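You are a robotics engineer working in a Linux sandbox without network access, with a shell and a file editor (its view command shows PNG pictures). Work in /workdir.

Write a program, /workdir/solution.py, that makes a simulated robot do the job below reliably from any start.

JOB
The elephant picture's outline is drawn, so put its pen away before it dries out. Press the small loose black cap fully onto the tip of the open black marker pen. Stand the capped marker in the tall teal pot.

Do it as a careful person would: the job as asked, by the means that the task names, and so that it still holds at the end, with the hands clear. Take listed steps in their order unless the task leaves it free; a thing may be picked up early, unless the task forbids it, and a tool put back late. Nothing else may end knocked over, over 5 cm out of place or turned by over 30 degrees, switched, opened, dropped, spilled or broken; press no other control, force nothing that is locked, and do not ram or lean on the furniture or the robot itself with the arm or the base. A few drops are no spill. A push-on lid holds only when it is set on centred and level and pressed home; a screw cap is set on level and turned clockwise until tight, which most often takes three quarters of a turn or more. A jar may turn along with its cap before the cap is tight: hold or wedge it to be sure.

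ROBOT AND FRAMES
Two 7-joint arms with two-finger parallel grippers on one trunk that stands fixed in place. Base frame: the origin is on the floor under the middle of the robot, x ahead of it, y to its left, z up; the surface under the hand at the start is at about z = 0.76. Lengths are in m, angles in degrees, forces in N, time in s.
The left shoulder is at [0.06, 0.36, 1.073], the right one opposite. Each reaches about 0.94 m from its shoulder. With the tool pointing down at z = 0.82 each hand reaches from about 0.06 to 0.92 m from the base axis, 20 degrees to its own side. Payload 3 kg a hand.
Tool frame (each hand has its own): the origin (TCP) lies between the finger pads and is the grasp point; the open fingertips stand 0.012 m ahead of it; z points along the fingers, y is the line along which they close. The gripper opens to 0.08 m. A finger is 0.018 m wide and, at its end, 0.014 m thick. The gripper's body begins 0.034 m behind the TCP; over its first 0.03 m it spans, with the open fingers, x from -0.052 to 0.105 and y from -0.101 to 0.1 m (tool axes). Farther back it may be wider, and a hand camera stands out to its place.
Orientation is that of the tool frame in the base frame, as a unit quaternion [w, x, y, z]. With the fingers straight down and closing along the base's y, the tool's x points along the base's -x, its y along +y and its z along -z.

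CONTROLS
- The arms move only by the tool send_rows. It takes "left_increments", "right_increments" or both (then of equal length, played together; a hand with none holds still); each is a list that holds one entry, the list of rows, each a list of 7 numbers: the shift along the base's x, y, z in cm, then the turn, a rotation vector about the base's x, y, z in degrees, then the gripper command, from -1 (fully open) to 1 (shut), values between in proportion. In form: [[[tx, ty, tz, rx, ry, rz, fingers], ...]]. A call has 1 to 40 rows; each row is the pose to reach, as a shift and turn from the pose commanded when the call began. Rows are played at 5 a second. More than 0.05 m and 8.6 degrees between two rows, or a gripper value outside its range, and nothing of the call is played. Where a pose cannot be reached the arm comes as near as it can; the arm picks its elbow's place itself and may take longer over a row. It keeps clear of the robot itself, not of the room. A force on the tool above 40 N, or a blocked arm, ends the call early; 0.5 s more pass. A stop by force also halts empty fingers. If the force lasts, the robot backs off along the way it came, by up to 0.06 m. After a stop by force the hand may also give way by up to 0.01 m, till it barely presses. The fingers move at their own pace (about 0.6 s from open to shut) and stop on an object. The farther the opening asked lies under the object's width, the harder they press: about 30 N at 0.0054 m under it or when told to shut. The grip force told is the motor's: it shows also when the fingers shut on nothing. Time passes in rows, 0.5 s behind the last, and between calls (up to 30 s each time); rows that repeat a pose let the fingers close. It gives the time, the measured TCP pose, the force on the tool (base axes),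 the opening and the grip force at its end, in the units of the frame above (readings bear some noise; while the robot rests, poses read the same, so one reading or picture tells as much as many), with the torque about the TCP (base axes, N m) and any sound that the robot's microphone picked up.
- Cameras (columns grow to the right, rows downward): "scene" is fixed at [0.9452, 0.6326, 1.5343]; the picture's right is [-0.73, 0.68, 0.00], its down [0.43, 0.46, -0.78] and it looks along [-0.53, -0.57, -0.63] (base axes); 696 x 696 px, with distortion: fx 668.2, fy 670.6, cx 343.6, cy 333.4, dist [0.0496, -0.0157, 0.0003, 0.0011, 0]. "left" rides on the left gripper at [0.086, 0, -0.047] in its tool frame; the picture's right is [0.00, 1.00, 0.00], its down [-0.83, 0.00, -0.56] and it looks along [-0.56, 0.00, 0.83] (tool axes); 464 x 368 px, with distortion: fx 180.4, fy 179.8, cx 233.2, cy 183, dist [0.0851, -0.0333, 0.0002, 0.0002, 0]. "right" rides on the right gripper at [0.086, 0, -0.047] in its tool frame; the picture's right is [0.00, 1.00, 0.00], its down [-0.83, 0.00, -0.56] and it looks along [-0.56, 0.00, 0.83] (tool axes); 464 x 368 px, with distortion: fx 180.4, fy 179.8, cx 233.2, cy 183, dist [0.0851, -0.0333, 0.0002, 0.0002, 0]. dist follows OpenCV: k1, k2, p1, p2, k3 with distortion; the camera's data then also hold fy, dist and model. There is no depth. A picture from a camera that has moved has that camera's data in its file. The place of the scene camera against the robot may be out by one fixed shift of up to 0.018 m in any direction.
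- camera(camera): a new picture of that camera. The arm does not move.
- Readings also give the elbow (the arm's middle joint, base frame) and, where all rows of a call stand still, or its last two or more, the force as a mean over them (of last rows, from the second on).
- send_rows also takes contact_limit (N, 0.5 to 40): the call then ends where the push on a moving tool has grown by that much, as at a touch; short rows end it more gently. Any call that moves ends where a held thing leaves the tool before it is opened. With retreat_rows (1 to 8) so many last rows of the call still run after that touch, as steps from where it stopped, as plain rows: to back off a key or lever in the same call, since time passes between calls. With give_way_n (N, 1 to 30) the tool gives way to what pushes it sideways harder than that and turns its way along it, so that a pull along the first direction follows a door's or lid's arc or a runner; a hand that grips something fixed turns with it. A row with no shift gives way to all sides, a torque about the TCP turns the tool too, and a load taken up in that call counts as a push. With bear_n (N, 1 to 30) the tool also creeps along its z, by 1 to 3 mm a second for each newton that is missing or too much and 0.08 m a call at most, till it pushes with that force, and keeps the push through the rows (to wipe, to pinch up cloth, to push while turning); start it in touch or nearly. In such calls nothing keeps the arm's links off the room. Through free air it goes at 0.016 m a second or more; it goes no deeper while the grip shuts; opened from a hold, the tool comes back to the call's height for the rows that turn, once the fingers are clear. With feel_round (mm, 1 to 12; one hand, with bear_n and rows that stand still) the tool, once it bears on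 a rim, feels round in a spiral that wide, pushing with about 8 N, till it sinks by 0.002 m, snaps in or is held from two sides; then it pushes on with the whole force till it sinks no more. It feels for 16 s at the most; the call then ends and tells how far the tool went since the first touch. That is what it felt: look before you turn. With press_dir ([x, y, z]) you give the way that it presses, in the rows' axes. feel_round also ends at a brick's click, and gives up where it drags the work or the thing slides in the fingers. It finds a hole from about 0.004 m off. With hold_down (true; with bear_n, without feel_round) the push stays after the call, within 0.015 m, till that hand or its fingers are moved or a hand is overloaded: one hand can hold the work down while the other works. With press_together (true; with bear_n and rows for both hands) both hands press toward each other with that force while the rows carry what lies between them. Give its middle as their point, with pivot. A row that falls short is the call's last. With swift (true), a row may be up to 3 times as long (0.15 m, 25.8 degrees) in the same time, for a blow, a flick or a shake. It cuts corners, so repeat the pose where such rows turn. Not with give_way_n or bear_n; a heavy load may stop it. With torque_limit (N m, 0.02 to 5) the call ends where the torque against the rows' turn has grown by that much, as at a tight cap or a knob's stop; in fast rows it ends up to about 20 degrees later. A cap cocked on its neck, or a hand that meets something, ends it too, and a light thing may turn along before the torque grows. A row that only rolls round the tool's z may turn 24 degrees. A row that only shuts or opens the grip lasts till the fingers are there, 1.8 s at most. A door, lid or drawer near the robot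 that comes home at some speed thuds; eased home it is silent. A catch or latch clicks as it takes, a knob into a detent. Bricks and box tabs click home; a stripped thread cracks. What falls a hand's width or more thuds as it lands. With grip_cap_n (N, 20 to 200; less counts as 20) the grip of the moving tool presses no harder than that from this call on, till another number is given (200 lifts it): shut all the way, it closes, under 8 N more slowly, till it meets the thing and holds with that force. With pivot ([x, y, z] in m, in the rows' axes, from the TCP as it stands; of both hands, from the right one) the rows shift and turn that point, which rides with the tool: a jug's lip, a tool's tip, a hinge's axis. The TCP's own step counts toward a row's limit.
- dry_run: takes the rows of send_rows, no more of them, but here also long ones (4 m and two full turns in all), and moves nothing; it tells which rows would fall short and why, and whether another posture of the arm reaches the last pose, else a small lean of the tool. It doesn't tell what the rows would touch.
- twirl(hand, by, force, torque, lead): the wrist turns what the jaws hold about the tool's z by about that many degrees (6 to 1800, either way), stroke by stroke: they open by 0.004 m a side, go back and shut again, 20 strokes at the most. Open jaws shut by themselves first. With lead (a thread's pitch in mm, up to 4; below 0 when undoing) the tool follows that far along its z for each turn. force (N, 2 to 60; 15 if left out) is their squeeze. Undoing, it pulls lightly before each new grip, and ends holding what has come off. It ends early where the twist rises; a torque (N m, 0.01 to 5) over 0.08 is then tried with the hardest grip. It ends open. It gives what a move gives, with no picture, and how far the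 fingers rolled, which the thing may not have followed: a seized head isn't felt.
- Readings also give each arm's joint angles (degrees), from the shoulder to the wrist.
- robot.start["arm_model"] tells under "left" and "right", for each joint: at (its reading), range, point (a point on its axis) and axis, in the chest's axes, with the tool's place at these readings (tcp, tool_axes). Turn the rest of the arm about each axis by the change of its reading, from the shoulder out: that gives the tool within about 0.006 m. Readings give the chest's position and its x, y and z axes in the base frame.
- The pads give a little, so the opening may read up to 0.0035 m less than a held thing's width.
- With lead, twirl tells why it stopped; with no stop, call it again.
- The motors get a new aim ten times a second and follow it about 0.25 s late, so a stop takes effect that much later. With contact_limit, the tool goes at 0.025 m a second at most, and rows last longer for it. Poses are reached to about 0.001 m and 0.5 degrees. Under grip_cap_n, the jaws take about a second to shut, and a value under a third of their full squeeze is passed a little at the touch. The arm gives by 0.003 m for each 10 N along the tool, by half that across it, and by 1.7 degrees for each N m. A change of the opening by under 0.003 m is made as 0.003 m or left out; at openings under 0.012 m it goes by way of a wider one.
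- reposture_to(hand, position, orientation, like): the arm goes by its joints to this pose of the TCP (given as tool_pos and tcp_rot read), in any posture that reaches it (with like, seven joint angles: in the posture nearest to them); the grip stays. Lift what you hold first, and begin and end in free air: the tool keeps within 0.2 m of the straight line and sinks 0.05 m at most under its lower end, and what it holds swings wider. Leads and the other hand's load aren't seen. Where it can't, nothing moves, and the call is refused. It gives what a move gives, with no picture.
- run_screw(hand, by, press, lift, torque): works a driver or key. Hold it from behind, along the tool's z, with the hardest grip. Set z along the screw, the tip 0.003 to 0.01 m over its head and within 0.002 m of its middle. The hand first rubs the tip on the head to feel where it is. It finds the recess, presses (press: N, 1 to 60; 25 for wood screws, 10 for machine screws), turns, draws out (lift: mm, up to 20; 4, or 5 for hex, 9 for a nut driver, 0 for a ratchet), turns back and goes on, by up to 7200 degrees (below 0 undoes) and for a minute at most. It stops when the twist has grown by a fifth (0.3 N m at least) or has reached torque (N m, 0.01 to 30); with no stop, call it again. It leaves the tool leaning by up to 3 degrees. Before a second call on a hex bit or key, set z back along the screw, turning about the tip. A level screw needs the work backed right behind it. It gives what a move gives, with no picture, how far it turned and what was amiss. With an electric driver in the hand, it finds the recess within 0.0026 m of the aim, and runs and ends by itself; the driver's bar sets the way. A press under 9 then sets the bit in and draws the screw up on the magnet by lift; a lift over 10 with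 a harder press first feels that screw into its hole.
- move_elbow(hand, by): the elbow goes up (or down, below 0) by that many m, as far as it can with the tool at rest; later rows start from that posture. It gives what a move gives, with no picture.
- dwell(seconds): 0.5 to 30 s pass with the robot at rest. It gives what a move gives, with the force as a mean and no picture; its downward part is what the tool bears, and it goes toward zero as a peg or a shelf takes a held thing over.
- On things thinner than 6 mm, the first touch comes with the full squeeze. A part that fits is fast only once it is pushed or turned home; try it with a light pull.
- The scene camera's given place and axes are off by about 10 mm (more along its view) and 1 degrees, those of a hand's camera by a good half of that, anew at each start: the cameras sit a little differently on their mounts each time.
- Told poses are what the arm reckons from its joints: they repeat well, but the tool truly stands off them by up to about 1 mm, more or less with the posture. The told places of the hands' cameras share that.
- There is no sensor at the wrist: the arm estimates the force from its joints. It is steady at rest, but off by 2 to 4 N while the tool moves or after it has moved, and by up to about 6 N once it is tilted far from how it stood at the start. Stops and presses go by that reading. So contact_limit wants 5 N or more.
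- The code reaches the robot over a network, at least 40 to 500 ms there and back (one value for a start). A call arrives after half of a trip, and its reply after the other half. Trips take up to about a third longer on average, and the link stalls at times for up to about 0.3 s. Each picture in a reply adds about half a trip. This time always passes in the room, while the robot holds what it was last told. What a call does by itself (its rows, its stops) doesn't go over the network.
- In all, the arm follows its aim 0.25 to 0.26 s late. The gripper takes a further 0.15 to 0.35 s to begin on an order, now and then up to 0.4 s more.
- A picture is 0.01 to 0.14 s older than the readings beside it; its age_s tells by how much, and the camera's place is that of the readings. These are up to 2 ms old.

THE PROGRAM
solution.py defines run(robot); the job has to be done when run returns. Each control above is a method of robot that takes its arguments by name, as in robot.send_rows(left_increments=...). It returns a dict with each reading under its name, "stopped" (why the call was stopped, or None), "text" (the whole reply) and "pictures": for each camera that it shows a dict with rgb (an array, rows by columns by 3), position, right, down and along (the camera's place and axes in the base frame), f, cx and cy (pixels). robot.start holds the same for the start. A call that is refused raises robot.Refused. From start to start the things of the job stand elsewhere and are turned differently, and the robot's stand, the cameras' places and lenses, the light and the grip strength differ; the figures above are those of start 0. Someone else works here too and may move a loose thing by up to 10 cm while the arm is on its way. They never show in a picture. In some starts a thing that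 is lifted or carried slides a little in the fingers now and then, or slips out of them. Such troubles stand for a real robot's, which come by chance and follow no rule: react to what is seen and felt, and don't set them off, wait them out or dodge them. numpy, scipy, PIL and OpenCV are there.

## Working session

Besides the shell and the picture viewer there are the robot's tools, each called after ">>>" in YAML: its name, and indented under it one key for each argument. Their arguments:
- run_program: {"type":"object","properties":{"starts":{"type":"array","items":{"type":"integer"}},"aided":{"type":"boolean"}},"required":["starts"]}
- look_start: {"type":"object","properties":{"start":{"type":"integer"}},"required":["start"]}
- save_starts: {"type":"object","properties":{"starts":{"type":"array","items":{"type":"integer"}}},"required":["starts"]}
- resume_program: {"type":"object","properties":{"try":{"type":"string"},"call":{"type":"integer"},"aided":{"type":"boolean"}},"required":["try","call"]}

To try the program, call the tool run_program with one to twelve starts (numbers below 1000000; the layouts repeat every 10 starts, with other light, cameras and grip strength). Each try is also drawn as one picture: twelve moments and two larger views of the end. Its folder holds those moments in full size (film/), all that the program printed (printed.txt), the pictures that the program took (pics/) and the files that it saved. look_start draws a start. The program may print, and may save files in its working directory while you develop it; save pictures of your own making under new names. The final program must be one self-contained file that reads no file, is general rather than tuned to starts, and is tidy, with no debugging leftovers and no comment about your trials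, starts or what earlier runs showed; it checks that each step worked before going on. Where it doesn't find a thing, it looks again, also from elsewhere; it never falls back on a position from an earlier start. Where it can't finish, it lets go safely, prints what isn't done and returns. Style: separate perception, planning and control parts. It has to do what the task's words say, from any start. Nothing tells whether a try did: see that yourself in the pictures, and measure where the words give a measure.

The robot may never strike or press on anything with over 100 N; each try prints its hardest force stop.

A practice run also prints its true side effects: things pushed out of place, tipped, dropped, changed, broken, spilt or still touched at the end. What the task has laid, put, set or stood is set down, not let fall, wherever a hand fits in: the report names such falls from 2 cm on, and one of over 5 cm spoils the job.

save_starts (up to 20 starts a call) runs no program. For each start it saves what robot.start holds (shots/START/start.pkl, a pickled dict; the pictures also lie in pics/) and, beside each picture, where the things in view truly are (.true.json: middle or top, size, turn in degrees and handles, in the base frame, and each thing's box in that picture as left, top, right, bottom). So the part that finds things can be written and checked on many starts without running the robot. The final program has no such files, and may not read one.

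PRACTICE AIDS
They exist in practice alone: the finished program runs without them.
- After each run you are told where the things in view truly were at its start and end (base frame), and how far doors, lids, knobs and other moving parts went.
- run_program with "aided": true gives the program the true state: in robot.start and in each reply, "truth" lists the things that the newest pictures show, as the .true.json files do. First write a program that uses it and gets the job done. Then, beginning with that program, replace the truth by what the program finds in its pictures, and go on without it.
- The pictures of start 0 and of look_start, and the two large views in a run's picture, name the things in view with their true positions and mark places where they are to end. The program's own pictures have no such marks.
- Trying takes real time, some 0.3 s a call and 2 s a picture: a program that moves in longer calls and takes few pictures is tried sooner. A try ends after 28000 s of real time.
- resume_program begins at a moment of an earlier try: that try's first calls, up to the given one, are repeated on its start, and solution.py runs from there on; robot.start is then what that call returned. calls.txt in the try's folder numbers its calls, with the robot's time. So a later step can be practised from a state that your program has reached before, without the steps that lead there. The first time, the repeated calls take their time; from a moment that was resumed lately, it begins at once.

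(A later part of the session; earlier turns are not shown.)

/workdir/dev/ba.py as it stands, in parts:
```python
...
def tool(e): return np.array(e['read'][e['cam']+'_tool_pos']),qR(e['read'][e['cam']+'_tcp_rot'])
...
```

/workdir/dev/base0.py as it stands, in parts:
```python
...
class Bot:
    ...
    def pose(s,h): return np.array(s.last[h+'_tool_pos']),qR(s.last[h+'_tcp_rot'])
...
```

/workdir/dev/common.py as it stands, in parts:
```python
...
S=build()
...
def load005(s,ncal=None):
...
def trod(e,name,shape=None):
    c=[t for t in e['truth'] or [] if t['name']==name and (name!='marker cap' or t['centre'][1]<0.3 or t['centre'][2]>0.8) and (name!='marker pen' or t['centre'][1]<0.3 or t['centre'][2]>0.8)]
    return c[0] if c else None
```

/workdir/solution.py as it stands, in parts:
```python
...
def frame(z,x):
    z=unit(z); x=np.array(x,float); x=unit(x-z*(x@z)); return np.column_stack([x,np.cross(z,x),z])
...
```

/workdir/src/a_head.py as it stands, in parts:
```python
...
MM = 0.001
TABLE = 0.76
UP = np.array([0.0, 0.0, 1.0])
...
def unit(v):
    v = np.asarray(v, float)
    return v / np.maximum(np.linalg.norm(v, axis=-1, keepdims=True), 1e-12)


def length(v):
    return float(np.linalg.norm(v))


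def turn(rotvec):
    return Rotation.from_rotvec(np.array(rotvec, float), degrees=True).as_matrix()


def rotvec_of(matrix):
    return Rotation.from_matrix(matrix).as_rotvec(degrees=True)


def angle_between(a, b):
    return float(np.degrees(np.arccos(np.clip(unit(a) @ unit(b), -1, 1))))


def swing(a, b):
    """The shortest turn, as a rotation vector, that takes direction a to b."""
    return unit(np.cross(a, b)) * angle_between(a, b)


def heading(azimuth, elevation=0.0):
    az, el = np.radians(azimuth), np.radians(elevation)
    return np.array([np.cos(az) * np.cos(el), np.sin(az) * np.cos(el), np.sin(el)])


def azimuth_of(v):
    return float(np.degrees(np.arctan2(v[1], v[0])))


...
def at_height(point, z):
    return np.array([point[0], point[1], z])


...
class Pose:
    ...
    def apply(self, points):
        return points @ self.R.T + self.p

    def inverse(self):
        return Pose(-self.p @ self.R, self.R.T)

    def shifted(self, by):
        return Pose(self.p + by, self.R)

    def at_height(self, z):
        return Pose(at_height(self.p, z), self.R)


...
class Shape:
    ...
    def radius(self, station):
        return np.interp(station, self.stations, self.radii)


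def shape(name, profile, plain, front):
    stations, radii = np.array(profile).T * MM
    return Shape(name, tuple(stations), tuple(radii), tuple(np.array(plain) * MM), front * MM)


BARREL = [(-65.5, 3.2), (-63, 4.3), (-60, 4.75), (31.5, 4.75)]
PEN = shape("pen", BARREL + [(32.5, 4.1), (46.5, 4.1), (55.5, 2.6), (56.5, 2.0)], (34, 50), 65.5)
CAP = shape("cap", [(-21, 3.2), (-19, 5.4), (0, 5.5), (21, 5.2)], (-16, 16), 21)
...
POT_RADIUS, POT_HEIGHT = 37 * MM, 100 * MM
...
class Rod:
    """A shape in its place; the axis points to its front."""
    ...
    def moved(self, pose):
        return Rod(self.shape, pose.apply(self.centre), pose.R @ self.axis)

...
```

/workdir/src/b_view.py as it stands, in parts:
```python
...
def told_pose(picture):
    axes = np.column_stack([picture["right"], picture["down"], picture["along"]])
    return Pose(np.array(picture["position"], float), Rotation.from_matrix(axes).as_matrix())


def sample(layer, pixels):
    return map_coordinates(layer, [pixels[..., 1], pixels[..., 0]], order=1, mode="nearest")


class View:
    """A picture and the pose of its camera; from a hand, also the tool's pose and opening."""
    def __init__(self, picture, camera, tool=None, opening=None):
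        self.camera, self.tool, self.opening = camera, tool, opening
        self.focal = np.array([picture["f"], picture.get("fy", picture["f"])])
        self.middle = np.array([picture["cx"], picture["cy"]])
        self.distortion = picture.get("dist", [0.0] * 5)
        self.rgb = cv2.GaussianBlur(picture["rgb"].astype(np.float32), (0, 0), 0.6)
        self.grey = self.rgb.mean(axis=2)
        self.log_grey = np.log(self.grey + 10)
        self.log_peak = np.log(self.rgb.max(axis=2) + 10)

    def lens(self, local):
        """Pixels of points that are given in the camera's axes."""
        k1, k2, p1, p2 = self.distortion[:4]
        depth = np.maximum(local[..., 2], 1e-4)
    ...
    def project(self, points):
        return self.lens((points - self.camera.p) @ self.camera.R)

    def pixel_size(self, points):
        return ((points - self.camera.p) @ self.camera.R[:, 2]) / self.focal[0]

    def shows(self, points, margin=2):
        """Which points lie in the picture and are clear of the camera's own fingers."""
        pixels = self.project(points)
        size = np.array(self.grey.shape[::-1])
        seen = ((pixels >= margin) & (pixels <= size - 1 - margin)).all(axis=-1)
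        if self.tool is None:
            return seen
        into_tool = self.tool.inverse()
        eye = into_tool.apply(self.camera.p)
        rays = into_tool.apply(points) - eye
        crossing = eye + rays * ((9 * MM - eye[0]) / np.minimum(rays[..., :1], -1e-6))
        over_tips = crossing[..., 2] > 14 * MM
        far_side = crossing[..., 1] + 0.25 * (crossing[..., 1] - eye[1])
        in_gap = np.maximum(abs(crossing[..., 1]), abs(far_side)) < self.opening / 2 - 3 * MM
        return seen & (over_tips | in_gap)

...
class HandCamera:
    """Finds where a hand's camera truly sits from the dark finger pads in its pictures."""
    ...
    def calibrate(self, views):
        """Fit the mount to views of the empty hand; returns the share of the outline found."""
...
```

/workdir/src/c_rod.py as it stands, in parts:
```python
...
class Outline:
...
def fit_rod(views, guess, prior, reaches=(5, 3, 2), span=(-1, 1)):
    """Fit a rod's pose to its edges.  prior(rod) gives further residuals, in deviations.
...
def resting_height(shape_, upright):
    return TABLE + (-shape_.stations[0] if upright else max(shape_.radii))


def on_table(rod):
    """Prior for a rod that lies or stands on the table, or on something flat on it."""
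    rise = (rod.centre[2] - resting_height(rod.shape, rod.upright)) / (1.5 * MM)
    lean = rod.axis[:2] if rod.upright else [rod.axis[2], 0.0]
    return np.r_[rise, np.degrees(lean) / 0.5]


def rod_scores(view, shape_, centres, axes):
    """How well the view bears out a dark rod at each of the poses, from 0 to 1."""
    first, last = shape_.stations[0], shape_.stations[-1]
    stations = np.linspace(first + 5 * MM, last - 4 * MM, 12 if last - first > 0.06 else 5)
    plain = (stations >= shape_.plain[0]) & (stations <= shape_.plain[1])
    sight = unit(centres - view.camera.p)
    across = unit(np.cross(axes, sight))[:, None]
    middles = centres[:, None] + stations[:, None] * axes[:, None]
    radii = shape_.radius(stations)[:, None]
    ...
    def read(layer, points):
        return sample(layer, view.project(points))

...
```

View /tmp/m.png

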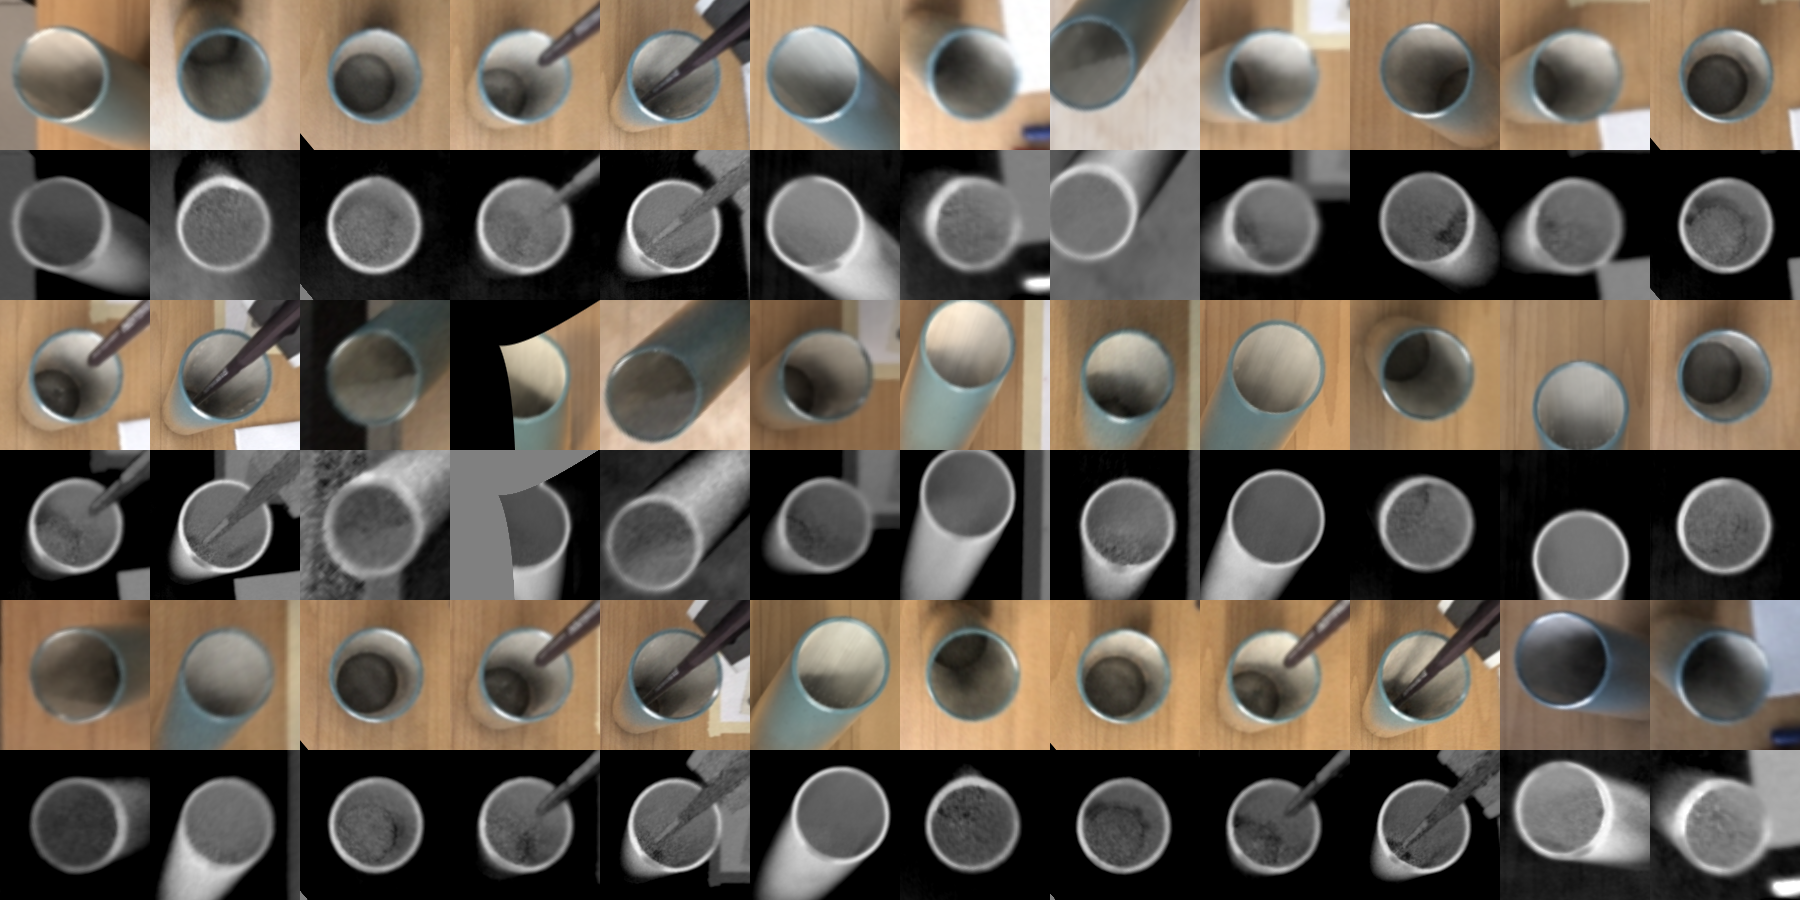

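```bash
cd /workdir && python3 - <<'EOF'
p='src/b_view.py'; s=open(p).read()
s=s.replace('''        self.log_peak = np.log(self.rgb.max(axis=2) + 10)
''','''        self.log_peak = np.log(self.rgb.max(axis=2) + 10)
        log_rgb = np.log(self.rgb + 10)
        self.teal = log_rgb[..., 1:].mean(axis=2) - log_rgb[..., 0]
        self.contrast = cv2.morphologyEx(log_rgb, cv2.MORPH_GRADIENT, np.ones((5, 5))).max(axis=2)
''')
s=s.replace('''        self.rgb = cv2.GaussianBlur(picture["rgb"].astype(np.float32), (0, 0), 0.6)
        self.grey = self.rgb.mean(axis=2)''','''        rgb = cv2.GaussianBlur(picture["rgb"].astype(np.float32), (0, 0), 0.6)
        self.grey = rgb.mean(axis=2)''').replace('self.rgb','rgb')
s=s.replace("< self.opening / 2 - 3 * MM","< self.opening / 2 - 8 * MM")
s=s.replace('''    def pixel_size(self''','''    def read(self, layer, points):
        return sample(layer, self.project(points))

    def seen_from(self, pose):
        """The same view with its poses given in the frame of pose."""
        view = copy(self)
        view.camera, view.tool = pose.inverse() * self.camera, pose.inverse() * self.tool
        return view

    def pixel_size(self''') if False else s.replace('''    def pixel_size(self''','''    def read(self, layer, points):
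        return sample(layer, self.project(points))

    def pixel_size(self''')
open(p,'w').write(s)

p='src/c_rod.py'; s=open(p).read()
a=s.index('def rod_scores(')
s=s[:a]+'''def rod_scores(view, shape, centres, axes):
    """How well the view bears out a dark rod at each of the poses, from 0 to 1."""
    first, last = shape.stations[0], shape.stations[-1]
    stations = np.linspace(first + 5 * MM, last - 4 * MM, 5 if shape is CAP else 14)
    plain = (stations >= shape.plain[0]) & (stations <= shape.plain[1])
    sight = unit(centres - view.camera.p)
    across = unit(np.cross(axes, sight))[:, None]
    middles = centres[:, None] + stations[:, None] * axes[:, None]
    radii = shape.radius(stations)[:, None]
    blur = 1.5 * view.pixel_size(centres)[:, None, None] + 1.5 * MM
    seen = view.shows(middles)

    def darker(dark, light, full=0.7):
        return np.clip((light - dark) / full, 0, 1)

    core = np.stack([view.read(view.log_peak, middles + k * radii * across)
                     for k in (-0.55, 0, 0.55)])
    dark = np.where(plain, np.maximum(core[0], core[2]), core.min(axis=0))
    beside = [view.read(view.log_grey, middles + k * (radii + blur) * across) for k in (-1, 1)]
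    full = np.where(plain, 0.6, 0.4)
    flanks = seen * 0.5 * (darker(dark, np.minimum(*beside), full)
                           + darker(dark, np.mean(beside, axis=0), full))
    score = flanks.sum(axis=1) / np.maximum(seen.sum(axis=1), 0.8 * len(stations))
    score *= np.sqrt(flanks[:, plain].mean(axis=1))

    tone = np.median(dark[:, plain], axis=1)
    lengthwise = unit(axes - sight * (sight * axes).sum(axis=1, keepdims=True))
    slant = abs((sight * axes).sum(axis=1, keepdims=True))
    ends = []
    for sign, station in ((-1, first), (1, shape.front)):
        past = slant * shape.radius(station) + blur[:, 0] + 1.5 * MM
        point = centres + station * axes + sign * past * lengthwise
        ends.append(np.where(view.shows(point), darker(tone, view.read(view.log_grey, point)), 0.6))
    score *= 0.3 + 0.7 * np.minimum(*ends)

    coloured = seen & (core[1] - view.read(view.log_grey, middles) > 0.42)
    score *= np.where(coloured.sum(axis=1) > 1, 0.3, 1.0)
    if shape is not CAP:
        label = darker(tone[:, None], core.max(axis=0), 0.5)[:, ~plain].mean(axis=1)
        score *= 0.65 + 0.35 * np.minimum(2 * label, 1)
    return score


def rod_score(view, rod):
    return float(rod_scores(view, rod.shape, rod.centre[None], rod.axis[None])[0])


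def level_grid(near, radius, step, height):
    steps = np.arange(-radius, radius, step)
    x, y = np.meshgrid(near[0] + steps, near[1] + steps, indexing="ij")
    return np.stack([x, y, np.full_like(x, height)], axis=-1)


def dark_spots(view, near, radius, height):
    """Points at this height at which the view shows something dark and narrow."""
    points = level_grid(near, radius, 2.5 * MM, height)
    level = view.read(view.log_peak, points)
    darkness = cv2.morphologyEx(level, cv2.MORPH_BLACKHAT, np.ones((15, 15)))
    hollow = level <= cv2.blur(level, (5, 5))
    sharp = (view.pixel_size(points) < 2.8 * MM) & (unit(points - view.camera.p)[..., 2] < -0.45)
    return points[(darkness > 0.45) & hollow & sharp & view.shows(points)]


def find_rods(view, shape, near, radius, limit=3):
    """The likeliest poses of a shape on the table around a point, as (score, rod), best first."""
    if shape is CAP:
        postures = [heading(np.arange(0, 180, 10)), -UP[None]]
    else:
        postures = [heading(np.arange(0, 360, 3))]
    found = []
    for ways in postures:
        spots = dark_spots(view, near, radius, resting_height(shape, abs(ways[0, 2]) > 0.5))
        spots, axes = np.repeat(spots, len(ways), axis=0), np.tile(ways, (len(spots), 1))
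        centres = spots - np.mean(shape.plain) * axes
        ends = [view.read(view.log_peak, centres + station * axes) for station in shape.plain]
        keep = np.maximum(*ends) < view.read(view.log_peak, spots) + 0.6
        centres, axes = centres[keep], axes[keep]
        scores = np.concatenate([[]] + [rod_scores(view, shape, centres[i:i + 8000], axes[i:i + 8000])
                                        for i in range(0, len(centres), 8000)])
        for _ in range(limit):
            if not scores.size or scores.max() < 0.25:
                break
            best = np.argmax(scores)
            found.append((float(scores[best]), Rod(shape, centres[best], axes[best])))
            alike = np.linalg.norm(centres - centres[best], axis=1) < 0.03
            scores[alike & (axes @ axes[best] > (-2 if shape is CAP else 0))] = 0
    return sorted(found, key=lambda item: -item[0])


def confirm_rod(views, shape, near, radius):
    """The rod on the table that all of these close views agree on, or None."""
    best, best_quality = None, 0.0
    for _, guess in find_rods(views[-1], shape, near, radius):
        rod, _ = fit_rod(views[-1:], guess, on_table, reaches=(5, 3))
        rod, shares = fit_rod(views, rod, on_table)
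        scores = [rod_score(view, rod) for view in views]
        quality = np.mean(shares) * np.mean(scores)
        resting = np.all(abs(on_table(rod)) < 6)
        if resting and min(shares) > 0.5 and min(scores) > 0.35 and quality > best_quality:
            best, best_quality = rod, quality
    return best


def fit_held(views, tool, hold, span):
    """Measure how a rod lies between the fingers, starting from how it was thought to lie.

    Returns the rod in the tool's frame and the least share of its outline that a view bore out.
    """
    into_tool = tool.inverse()

    def between_pads(rod):
        held = rod.moved(into_tool)
        return np.array([(held.centre[1] - hold.centre[1]) / (2 * MM), np.degrees(held.axis[1]) / 2])

    best, best_shares = hold, [0.0]
    for slide, pivot in product((0, 7 * MM, -7 * MM), (0, 7, -7, 15, -15)):
        slid = Rod(hold.shape, hold.point(slide), hold.axis)
        guess = slid.moved(tool * Pose(np.zeros(3), turn([0, pivot, 0])))
        rod, shares = fit_rod(views, guess, between_pads, (12, 6, 3, 2), span)
        if sum(shares) > sum(best_shares):
            best, best_shares = rod.moved(into_tool), shares
        if min(best_shares) > 0.7:
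            break
    return best, min(best_shares)


def find_pot(view, near, radius):
    """The middle of the pot's rim, a thin teal ring, as (score, point)."""
    step, border = 2 * MM, 25
    points = level_grid(near, radius + border * step, step, TABLE + POT_HEIGHT)
    teal = view.read(view.teal, points)
    seen = view.shows(points) & (view.pixel_size(points) < 2.8 * MM)
    size = len(points) - 2 * border

    def around(layer, angle, distance):
        i, j = border + np.rint(heading(angle)[:2] * distance / step).astype(int)
        return layer[i:i + size, j:j + size]

    ring, inner, outer = cv2.dilate(teal, np.ones((2, 2)), anchor=(0, 0)), 0, 0
    for angle in range(0, 360, 10):
        rim, shown = around(ring, angle, POT_RADIUS), around(seen, angle, POT_RADIUS)
        inner = inner + shown * np.clip((rim - around(teal, angle, 0.75 * POT_RADIUS)) / 0.12, -1, 1)
        outer = outer + shown * np.clip((rim - around(teal, angle, 1.3 * POT_RADIUS)) / 0.25, 0, 1)
    scores = cv2.blur(np.maximum(inner, 0) * outer / 36 ** 2, (2, 2))
    i, j = np.unravel_index(np.argmax(scores), scores.shape)
    return float(scores[i, j]), points[i + border, j + border]


def clutter(views, patches, rod):
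    """For each patch of table points, how much of it shows edges of other things than the rod.

    The newest view that shows a patch counts; a patch that none shows is taken as full.
    """
    result = np.full(len(patches), np.nan)
    for view in reversed(views):
        todo = np.flatnonzero(np.isnan(result))
        points = patches[todo]
        seen = view.shows(points) & (view.pixel_size(points) < 2.2 * MM)
        busy = np.clip((view.contrast - 0.25) / 0.5, 0, 1)
        ends = view.project(rod.point(np.array([rod.shape.stations[0], rod.shape.front])))
        width = 14 * MM / max(float(view.pixel_size(rod.centre)), 1e-4) + 9
        cv2.line(busy, *map(tuple, np.clip(ends, -2000, 2000).astype(int).tolist()), 0, int(width))
        shown = seen.mean(axis=1) > 0.9
        result[todo[shown]] = (view.read(busy, points) * seen).mean(axis=1)[shown]
    return np.nan_to_num(result, nan=1.0)


'''
s=s.replace('shape_','shape')
open(p,'w').write(s)
p='src/a_head.py'; s=open(p).read()
s=s.replace("    return np.array([np.cos(az) * np.cos(el), np.sin(az) * np.cos(el), np.sin(el)])","    return np.stack([np.cos(az) * np.cos(el), np.sin(az) * np.cos(el), np.sin(el) + 0 * az], axis=-1)")
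s=s.replace('def shape(name','def shape_in_mm(name').replace('= shape("','= shape_in_mm("')
open(p,'w').write(s)
EOF
cd dev && cat > t3.py <<'EOF'
from common import *
def truthrod(e,shape,capxy):
    if shape is S.PEN:
        t=trod(e,'marker pen')
        return t and S.Rod(shape,np.array(t['centre']),S.heading(t['yaw']+90))
    return S.Rod(shape,np.array([*capxy,0.781]),-S.UP)
import collections; A=collections.defaultdict(list)
for s in range(12):
    L,c,st=load005(s,('survey',)); P=np.array(trod(L[1],'marker pen')['centre']); C=(P+[-0.173,0.039,0])[:2]
    t=[trod(e,'brush pot') for e in L if e['truth']]; PT=np.array([x for x in t if x][0]['centre'])
    for e in [dict(view=S.View(st['pictures']['scene'],S.told_pose(st['pictures']['scene'])),tag='scene',cam='scene',truth=None),dict(view=c['right'].first,tag='start',cam='right',truth=L[1]['truth'])]+L:
        if e['tag'] in('scene','start','survey','pothover','inpot','end'):
            t=time.time(); sc,p=S.find_pot(e['view'],[0.6,0],0.6); A['pot',e['tag'],e['cam']].append((round(sc,2),int(np.linalg.norm(p[:2]-PT[:2])*1000)))
        for shape in (S.PEN,S.CAP):
            if e['tag'] in('start','survey') or e['tag']==shape.name+'hover':
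                F=S.find_rods(e['view'],shape,[0.6,0],0.6)
                T=truthrod(e,shape,C) or truthrod(L[1],shape,C)
                good=lambda r:np.linalg.norm(r.centre-T.centre)<0.02 and r.axis@T.axis>0.9
                ok=[sc for sc,r in F if good(r)]; no=[sc for sc,r in F if np.linalg.norm(r.centre-T.centre)>0.04]; fl=[sc for sc,r in F if np.linalg.norm(r.centre-T.centre)<=0.04 and not good(r)]
                A[shape.name,e['tag'],e['cam']].append('%d/%d/%d'%(100*max(ok+[0]),100*max(fl+[0]),100*max(no+[0])))
    for shape in (S.PEN,S.CAP):
        E=[e for e in L if e['tag']==shape.name+'hover']; T=truthrod(E[1],shape,C); t=time.time(); r=S.confirm_rod([e['view'] for e in E],shape,T.centre,0.17)
        A['confirm',shape.name].append(r and (np.round((r.centre-T.centre)*1000).astype(int).tolist(),round(S.angle_between(r.axis,T.axis)),round(time.time()-t,1)))
for k,v in A.items(): print(k,*v)
EOF
python3 t3.py
```

```text
('pot', 'scene', 'scene') (0.73, 10) (0.79, 8) (0.83, 30) (0.93, 4) (0.7, 2) (0.74, 22) (0.83, 24) (0.85, 3) (0.85, 28) (0.9, 3) (0.85, 13) (0.83, 13)
('pot', 'start', 'right') (0.21, 626) (0.2, 576) (0.25, 444) (0.17, 484) (0.24, 485) (0.17, 425) (0.23, 408) (0.17, 550) (0.26, 564) (0.5, 2) (0.3, 611) (0.23, 567)
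('pen', 'start', 'right') 63/0/72 0/57/63 94/0/59 52/0/41 56/50/49 46/0/25 92/78/83 0/0/49 88/81/100 73/0/47 95/0/88 62/0/44
('cap', 'start', 'right') 84/0/37 76/0/39 89/50/0 63/0/0 72/0/0 50/0/0 100/0/30 48/0/0 83/0/38 59/0/0 100/0/36 74/0/30
('pot', 'survey', 'left') (0.85, 0) (0.5, 0) (0.56, 2) (0.65, 2) (0.19, 404) (0.78, 0) (0.91, 1) (0.8, 1) (0.86, 2) (0.63, 2) (0.92, 2) (0.58, 1)
('pen', 'survey', 'left') 92/0/42 69/0/49 0/0/50 100/49/50 100/88/47 100/40/44 100/99/50 72/0/51 100/94/52 0/0/55 99/0/43 99/0/47
('cap', 'survey', 'left') 85/97/0 89/100/39 98/97/55 100/100/28 92/92/31 88/100/37 99/100/46 93/100/38 100/100/42 91/97/30 92/100/0 85/97/45
('pot', 'survey', 'right') (0.2, 601) (0.22, 550) (0.19, 427) (0.23, 442) (0.18, 445) (0.13, 700) (0.22, 377) (0.25, 549) (0.24, 543) (0.4, 2) (0.18, 600) (0.25, 549)
('pen', 'survey', 'right') 97/83/64 73/68/57 99/91/70 77/62/55 70/0/81 78/60/32 97/89/79 87/66/54 91/0/100 81/61/61 99/83/85 80/62/52
('cap', 'survey', 'right') 100/92/36 64/40/0 94/100/49 66/39/25 58/0/0 73/78/0 99/0/29 81/90/35 92/0/31 59/51/0 98/100/45 57/48/32
('pen', 'penhover', 'right') 85/52/32 82/37/36 81/52/0 78/32/40 88/54/30 84/41/29 82/42/0 86/40/44 74/0/0 77/0/35 70/25/0 47/0/0 89/61/32 79/36/46 84/29/0 91/43/25 75/44/25 77/48/33 82/26/29 59/35/40 85/39/26 85/43/0 68/40/39 69/0/55
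('cap', 'caphover', 'left') 59/0/47 97/86/0 43/0/34 76/68/0 45/0/32 79/85/0 45/27/29 99/90/0 47/0/0 87/79/0 34/0/54 83/70/0 54/0/0 90/67/0 42/0/0 72/66/0 58/0/0 99/85/0 49/0/0 90/89/0 33/0/26 72/68/0 34/0/55 49/50/0
('pot', 'pothover', 'left') (0.89, 0) (0.77, 2) (0.87, 2) (0.86, 2) (0.9, 0) (0.81, 0) (0.97, 1) (0.85, 1) (0.9, 0) (0.94, 1) (0.92, 2) (0.84, 2) (0.93, 1) (0.81, 0) (0.92, 0) (0.83, 2) (0.87, 1) (0.79, 1)
('pot', 'inpot', 'left') (0.86, 3) (0.83, 2) (0.8, 2) (0.85, 1) (0.85, 1) (0.82, 2) (0.66, 0) (0.83, 2) (0.77, 2)
('pot', 'end', 'left') (0.79, 0) (0.89, 2) (0.83, 0) (0.86, 1) (0.92, 1) (0.89, 2) (0.88, 0) (0.86, 2) (0.84, 1)
('confirm', 'pen') ([1, -1, 0], 0, 0.6) ([1, -1, 0], 1, 0.6) ([0, 0, 0], 1, 0.5) ([0, 0, 0], 0, 0.6) ([-1, 0, -1], 0, 0.6) ([0, 1, -1], 0, 0.3) ([0, 0, 0], 0, 0.6) ([0, -1, 0], 1, 0.5) ([0, 0, 0], 1, 0.6) ([0, 1, 0], 1, 0.5) ([1, 0, 0], 0, 0.6) ([0, 0, 0], 0, 0.7)
('confirm', 'cap') ([0, 1, 0], 0, 0.2) ([-1, 1, 0], 0, 0.2) ([1, 2, 1], 0, 0.2) ([1, 1, 1], 0, 0.2) ([0, 1, 1], 0, 0.2) None ([0, 0, 1], 0, 0.2) ([-1, 1, 1], 0, 0.2) ([1, 2, 1], 0, 0.2) ([1, 2, 1], 0, 0.3) None None
```

```bash
cd /workdir/dev; ls ../src; cat > t7.py <<'EOF'
from common import *
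T=[]
for s in range(12):
    L,c,st=load005(s,('survey',)); P=np.array(trod(L[1],'marker pen')['centre']); C=(P+[-0.173,0.039,0])[:2]
    E=[e for e in L if e['tag'] in('caphover','capdown')]; r,q=S.fit_rod([e['view'] for e in E],S.Rod(S.CAP,np.array([*C,0.781]),-S.UP),S.on_table)
    print(s,[round(S.rod_score(e['view'],r),2) for e in E],np.round(q,2))
    col=[]
    for e in E[:2]:
        u=e['view'].project(r.centre); im=cv2.getRectSubPix(e['pic']['rgb'],(50,60),tuple(map(float,u))); col.append(cv2.resize(im,None,fx=3,fy=3,interpolation=cv2.INTER_CUBIC))
    T.append(np.vstack(col))
cv2.imwrite('/tmp/m.png',np.hstack(T)[...,::-1])
EOF
python3 t7.py
```

```text
a_head.py
b_view.py
c_rod.py
0 [0.52, 1.0, 0.88] [1. 1. 1.]
1 [0.41, 0.76, 0.58] [1. 1. 1.]
2 [0.46, 0.76, 0.48] [1. 1. 1.]
3 [0.37, 0.95, 0.85] [0.98 1.   1.  ]
4 [0.47, 0.87, 0.67] [1. 1. 1.]
5 [0.29, 0.78, 0.56] [0.98 0.98 1.  ]
6 [0.45, 0.93, 0.51] [0.98 0.98 1.  ]
7 [0.36, 0.66, 0.74] [0.98 1.   1.  ]
8 [0.58, 0.96, 0.95] [0.98 1.   1.  ]
9 [0.5, 0.89, 0.82] [1. 1. 1.]
10 [0.3, 0.67, 0.25] [1. 1. 1.]
11 [0.27, 0.44, 0.25] [1. 1. 1.]
```

View /tmp/m.png

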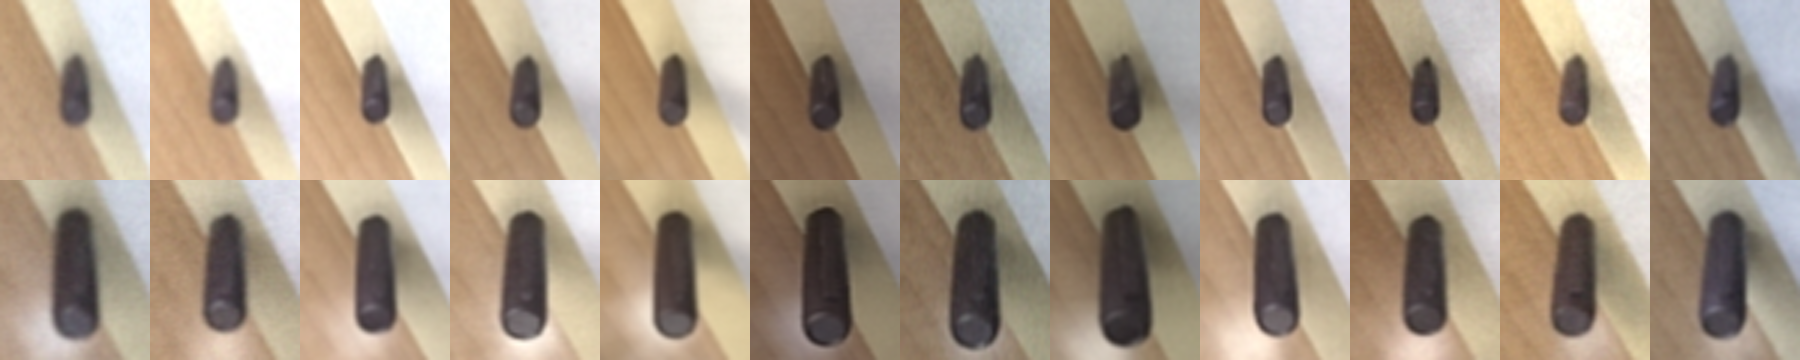

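```bash
cd /workdir && python3 - <<'EOF'
p='src/c_rod.py'; s=open(p).read()
s=s.replace("beside = [view.read(view.log_grey,","beside = [view.read(view.log_peak,")
s=s.replace("full = np.where(plain, 0.6, 0.4)","full = np.where(plain, 0.55, 0.4)")
s=s.replace("def darker(dark, light, full=0.7)","def darker(dark, light, full=0.5)")
s=s.replace("darker(tone[:, None], core.max(axis=0), 0.5)","darker(tone[:, None], core.max(axis=0))")
s=s.replace("(darkness > 0.45)","(darkness > 0.35)")
open(p,'w').write(s)
EOF
cat > src/d_plan.py <<'EOF'
# ======================================================================== planning

SHOULDERS = {"left": np.array([0.06, 0.36, 1.073]), "right": np.array([0.06, -0.36, 1.073])}
MID_TWIST = {"left": -45.0, "right": 45.0}      # middle of the last joint's range
FINGERTIP = 12.2 * MM                           # ahead of the TCP
TRAVEL = TABLE + 0.16                           # TCP height that clears the pot
HOME_DEPTH = 33.5 * MM                          # of the pen's tip in the closed cap
PEN_GRIP = -22 * MM                             # stations of the TCP for the join
CAP_GRIP = -9 * MM
TOOL_X, TOOL_Y, TOOL_Z = np.eye(3)


def other(hand):
    return "left" if hand == "right" else "right"


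def outward(hand, point):
    return unit(at_height(point - SHOULDERS[hand], 0))


def tool_down(point, x):
    return Pose(np.array(point, float), frame(-UP, x))


def tilt_and_yaw(pose):
    tilt = swing(-UP, pose.R[:, 2])
    return tilt, azimuth_of(turn(-tilt) @ pose.R[:, 0])


def twist_of(hand, pose):
    """The tool's turn from where its x points back to the shoulder, within the joint's range."""
    twist = tilt_and_yaw(pose)[1] - azimuth_of(-outward(hand, pose.p))
    return (twist - MID_TWIST[hand] + 180) % 360 - 180 + MID_TWIST[hand]


def overreach(hand, pose):
    """How much too far from the shoulder the wrist would be; negative within reach."""
    z = pose.R[:, 2]
    flange = pose.p - 0.21 * z - SHOULDERS[hand]
    along = flange @ z
    return np.hypot(along, length(flange - along * z) - 0.088) - 0.712


def reachable(hand, pose):
    near_trunk = pose.p[0] < 0.25
    twisted = abs(twist_of(hand, pose) - MID_TWIST[hand]) > 152
    return overreach(hand, pose) < 0 and not near_trunk and not twisted


def path(hand, start, goal, count):
    """Poses along a straight line that turn the way round which the wrist allows."""
    (tilt, yaw), (goal_tilt, _) = tilt_and_yaw(start), tilt_and_yaw(goal)
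    sweep = (twist_of(hand, goal) - twist_of(hand, start)
             + azimuth_of(outward(hand, goal.p)) - azimuth_of(outward(hand, start.p)))
    return [Pose(start.p + t * (goal.p - start.p),
                 turn(tilt + t * (goal_tilt - tilt)) @ frame(-UP, heading(yaw + t * sweep)))
            for t in np.linspace(0, 1, count + 1)[1:]]


def rows_needed(hand, start, goal, step):
    poses = [start] + path(hand, start, goal, 24)
    angle = max(length(rotvec_of(b.R @ a.R.T)) for a, b in zip(poses, poses[1:])) * 24
    return max(1, int(np.ceil(length(goal.p - start.p) / step)), int(np.ceil(angle / 7.5)))


def rest_pose(hand, loaded):
    side = 1 if hand == "left" else -1
    if loaded:
        return tool_down([0.58, 0.33 * side, TRAVEL], -TOOL_X)
    return tool_down([0.52, 0.42 * side, TABLE + 0.26], -TOOL_X)


def lookouts():
    """Hands and poses from which, one after another, the whole table is seen."""
    spots = [(0.42, 0.2), (0.50, -0.18), (0.66, -0.1), (0.62, 0.25), (0.62, -0.42),
             (0.36, -0.12), (0.38, -0.45), (0.45, 0.48), (0.72, 0.1)]
    return [("left" if y > 0 else "right", tool_down([x, y, TABLE + 0.29], -TOOL_X))
            for x, y in spots]


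def viewpoints(hand, point, height, spread):
    """Two poses from which the hand's camera sees a point obliquely, from two sides."""
    poses = []
    for side in (spread, -spread):
        back = turn(side * UP) @ -outward(hand, point)
        pose = tool_down(at_height(point + 0.025 * back, height), back)
        excess = max(overreach(hand, pose) + 0.01, 0)
        poses.append(pose.shifted(-excess * outward(hand, pose.p)))
    return poses


def pot_gap(pose, pot):
    """Level distance between the pot's wall and the body of a hand that points down."""
    if pot is None:
        return 1.0
    x, y, _ = pose.inverse().apply(at_height(pot, pose.p[2]))
    palm = np.hypot(max(abs(x) - 0.04, 0), max(abs(y) - 0.105, 0))
    camera = np.hypot(max(abs(x - 0.027) - 0.08, 0), max(abs(y) - 0.025, 0))
    return min(palm, camera) - POT_RADIUS


def patch(pose, xs, ys):
    """Table points under a tool, on a grid given in mm along its level x and y."""
    x = unit(at_height(pose.R[:, 0], 0))
    grid = np.array(list(product(xs, ys))) * MM
    return at_height(pose.p, TABLE) + grid[:, :1] * x + grid[:, 1:] * np.cross(UP, x)


def ready_to_join(hand, hold):
    """Whether a rod is held so that the two hands can meet without touching."""
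    grip = -hold.centre @ hold.axis
    if hold.shape is CAP:
        aligned = min(angle_between(hold.axis, way) for way in (TOOL_Z, TOOL_X)) < 18
        return hand == CAP_HAND and aligned and -19 * MM < grip < -3 * MM
    front = hold.point(PEN.front)
    camera = np.array([[0.105, 0, -0.034], [0.105, 0, -0.064]])
    overhang = np.max((camera - front) @ hold.axis)
    aligned = angle_between(hold.axis, TOOL_X) < 14
    return hand == PEN_HAND and aligned and overhang < 22 * MM and grip > -40 * MM


def grasp_poses(rod):
    """Ways to take a rod off the table, as (tool pose, cost)."""
    if rod.upright:
        for yaw, lean in product(range(0, 360, 15), (0, -15, -25)):
            axes = frame(-UP, heading(yaw)) @ turn(lean * TOOL_Y)
            yield Pose(rod.point(CAP_GRIP), axes), abs(lean) / 50
        return
    stations = [CAP_GRIP, 0] if rod.shape is CAP else np.array([-22, -27, -8, 4, 16, 38, -45]) * MM
    for station, sign, lean in product(stations, (1, -1), (0, 15, -15, 28)):
        axes = frame(-UP, sign * rod.axis) @ turn(-lean * TOOL_Y)
        drop = FINGERTIP * np.cos(np.radians(lean)) + 8 * MM * abs(np.sin(np.radians(lean)))
        point = at_height(rod.point(station), rod.centre[2] - max(rod.shape.radii) + drop)
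        yield Pose(point, axes), abs(lean) / 50 + abs(station) + 0.03 * (sign < 0)


def plan_grasp(rod, views, pot, tolerance):
    """The best hand and pose to take a rod with: fit for the join if there is room for that."""
    options = [(hand, pose, cost) for pose, cost in grasp_poses(rod) for hand in HANDS
               if reachable(hand, pose) and pot_gap(pose, pot) > 8 * MM]
    if not options:
        return None
    sides = np.r_[np.arange(-40, -9, 4), np.arange(12, 41, 4)]
    crowding = clutter(views, np.array([patch(pose, range(-10, 11, 5), sides)
                                        for _, pose, _ in options]), rod)
    taker = CAP_HAND if rod.shape is CAP else PEN_HAND
    costs = []
    for (hand, pose, cost), crowd in zip(options, crowding):
        hold = rod.moved(pose.inverse())
        final = ready_to_join(hand, hold) and pose.R[2, 2] < -0.99 and crowd < tolerance
        costs.append(cost + 2 * crowd - 2 * final + 0.8 * (hand != taker)
                     + 10 * max(0.03 - pot_gap(pose, pot), 0)
                     + abs(twist_of(hand, pose) - 0.5 * MID_TWIST[hand]) / 2000)
    return options[int(np.argmin(costs))][:2]


def follow(pose, old, new):
    """The pose moved along the table as the rod was."""
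    yaw = 0 if new.upright else azimuth_of(new.axis) - azimuth_of(old.axis)
    rotation = turn(yaw * UP)
    point = new.centre + rotation @ (pose.p - old.centre)
    return Pose(at_height(point, pose.p[2]), rotation @ pose.R)


def holding_pose(hold, rod, tool_side, world_side):
    """The tool pose that brings a held rod to a place, with a tool direction toward one side."""
    axes = frame(rod.axis, world_side) @ frame(hold.axis, tool_side).T
    return Pose(rod.centre - axes @ hold.centre, axes)


def plan_set_down(hand, hold, tool, views, pot):
    """A pose that puts a held rod on a clear spot where its own hand can take it well."""
    shape, now = hold.shape, hold.moved(tool)
    taker = CAP_HAND if shape is CAP else PEN_HAND
    standing = shape is CAP and abs(hold.axis[2]) > 0.7
    options = []
    for spot in level_grid([0.58, 0.0], 0.36, 0.02, resting_height(shape, standing)).reshape(-1, 3):
        if not 0.48 < spot[0] < 0.78:
            continue
        back = -outward(taker, spot)
        if standing:
            rod = Rod(shape, spot, -UP)
            pose, next_pose = holding_pose(hold, rod, TOOL_X, tool.R[:, 0]), tool_down(spot, back)
        else:
            rod = Rod(shape, spot, back)
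            pose = holding_pose(hold, rod, TOOL_Z, -UP)
            next_pose = tool_down(rod.point(PEN_GRIP - 0.025), back)
        if (reachable(hand, pose) and reachable(taker, next_pose)
                and min(pot_gap(pose, pot), pot_gap(next_pose, pot)) > 0.03):
            options.append((pose, rod))
    if not options:
        return None
    half = 40 if shape is CAP else 85
    patches = np.array([patch(tool_down(rod.centre, -TOOL_X if standing else rod.axis),
                              range(-half, half + 1, 5), range(-50, 51, 5)) for _, rod in options])
    distances = np.array([length((rod.centre - now.centre)[:2]) for _, rod in options])
    return options[int(np.argmin(8 * clutter(views, patches, now) + distances))]


@dataclass
class Meeting:
    """Where the pen's tip is held for the join, and how the pen points."""
    tip: np.ndarray
    axis: np.ndarray

    @property
    def below(self):
        return frame(self.axis, -UP)[:, 0]

    @property
    def beside(self):
        return np.cross(self.below, self.axis)

    def pen_pose(self, hold):
        rod = Rod(hold.shape, self.tip - PEN.front * self.axis, self.axis)
        return holding_pose(hold, rod, TOOL_Z, self.below)

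    def cap_pose(self, hold, pen, depth):
        """The pose that holds the cap on the pen's axis, with the tip this deep in it."""
        rod = Rod(CAP, pen.point(PEN.front - depth + CAP.front), -pen.axis)
        return holding_pose(hold, rod, TOOL_Y, -self.below)


def plan_meetings(cap_across, pot):
    """Meetings for the two hands, best first: those that keep the pot out of the cameras' way."""
    azimuths = (180, 165) if cap_across else (135, 115, 155)
    meetings = [Meeting(np.array([x, y, TABLE + 0.2]), heading(azimuth, 50))
                for azimuth in azimuths for x, y in ((0.58, -0.05), (0.60, -0.16), (0.62, 0.04))]

    def cost(meeting):
        sight = unit(meeting.below + 0.25 * meeting.beside - 0.12 * meeting.axis)
        line = meeting.tip + np.outer(np.linspace(0.1, 0.2, 5), sight / -sight[2])
        gap = 1.0 if pot is None else np.linalg.norm((line - pot)[:, :2], axis=1).min()
        return 30 * max(0.09 - gap, 0) + 0.05 * next(i for i, m in enumerate(meetings) if m is meeting)

    return sorted(meetings, key=cost)


def pot_pose(hold, pot, height):
    """The pose that holds the marker upright over the pot's middle, its rear end at this height."""
    rod = Rod(MARKER, at_height(pot, height - MARKER.stations[0]), UP)
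    return holding_pose(hold, rod, TOOL_X, turn(-40 * UP) @ -outward(CAP_HAND, pot))


EOF
cat > src/e_ctrl.py <<'EOF'
# ========================================================================= control

class Setback(Exception):
    """A step went wrong; the job can go on from how things are now."""


class GiveUp(Exception):
    """The job cannot be finished."""


class Body:
    """The two arms, what their hands hold, and the cameras."""

    def __init__(self, robot):
        self.robot, self.reading = robot, robot.start
        self.aim = {hand: self.pose(hand) for hand in HANDS}
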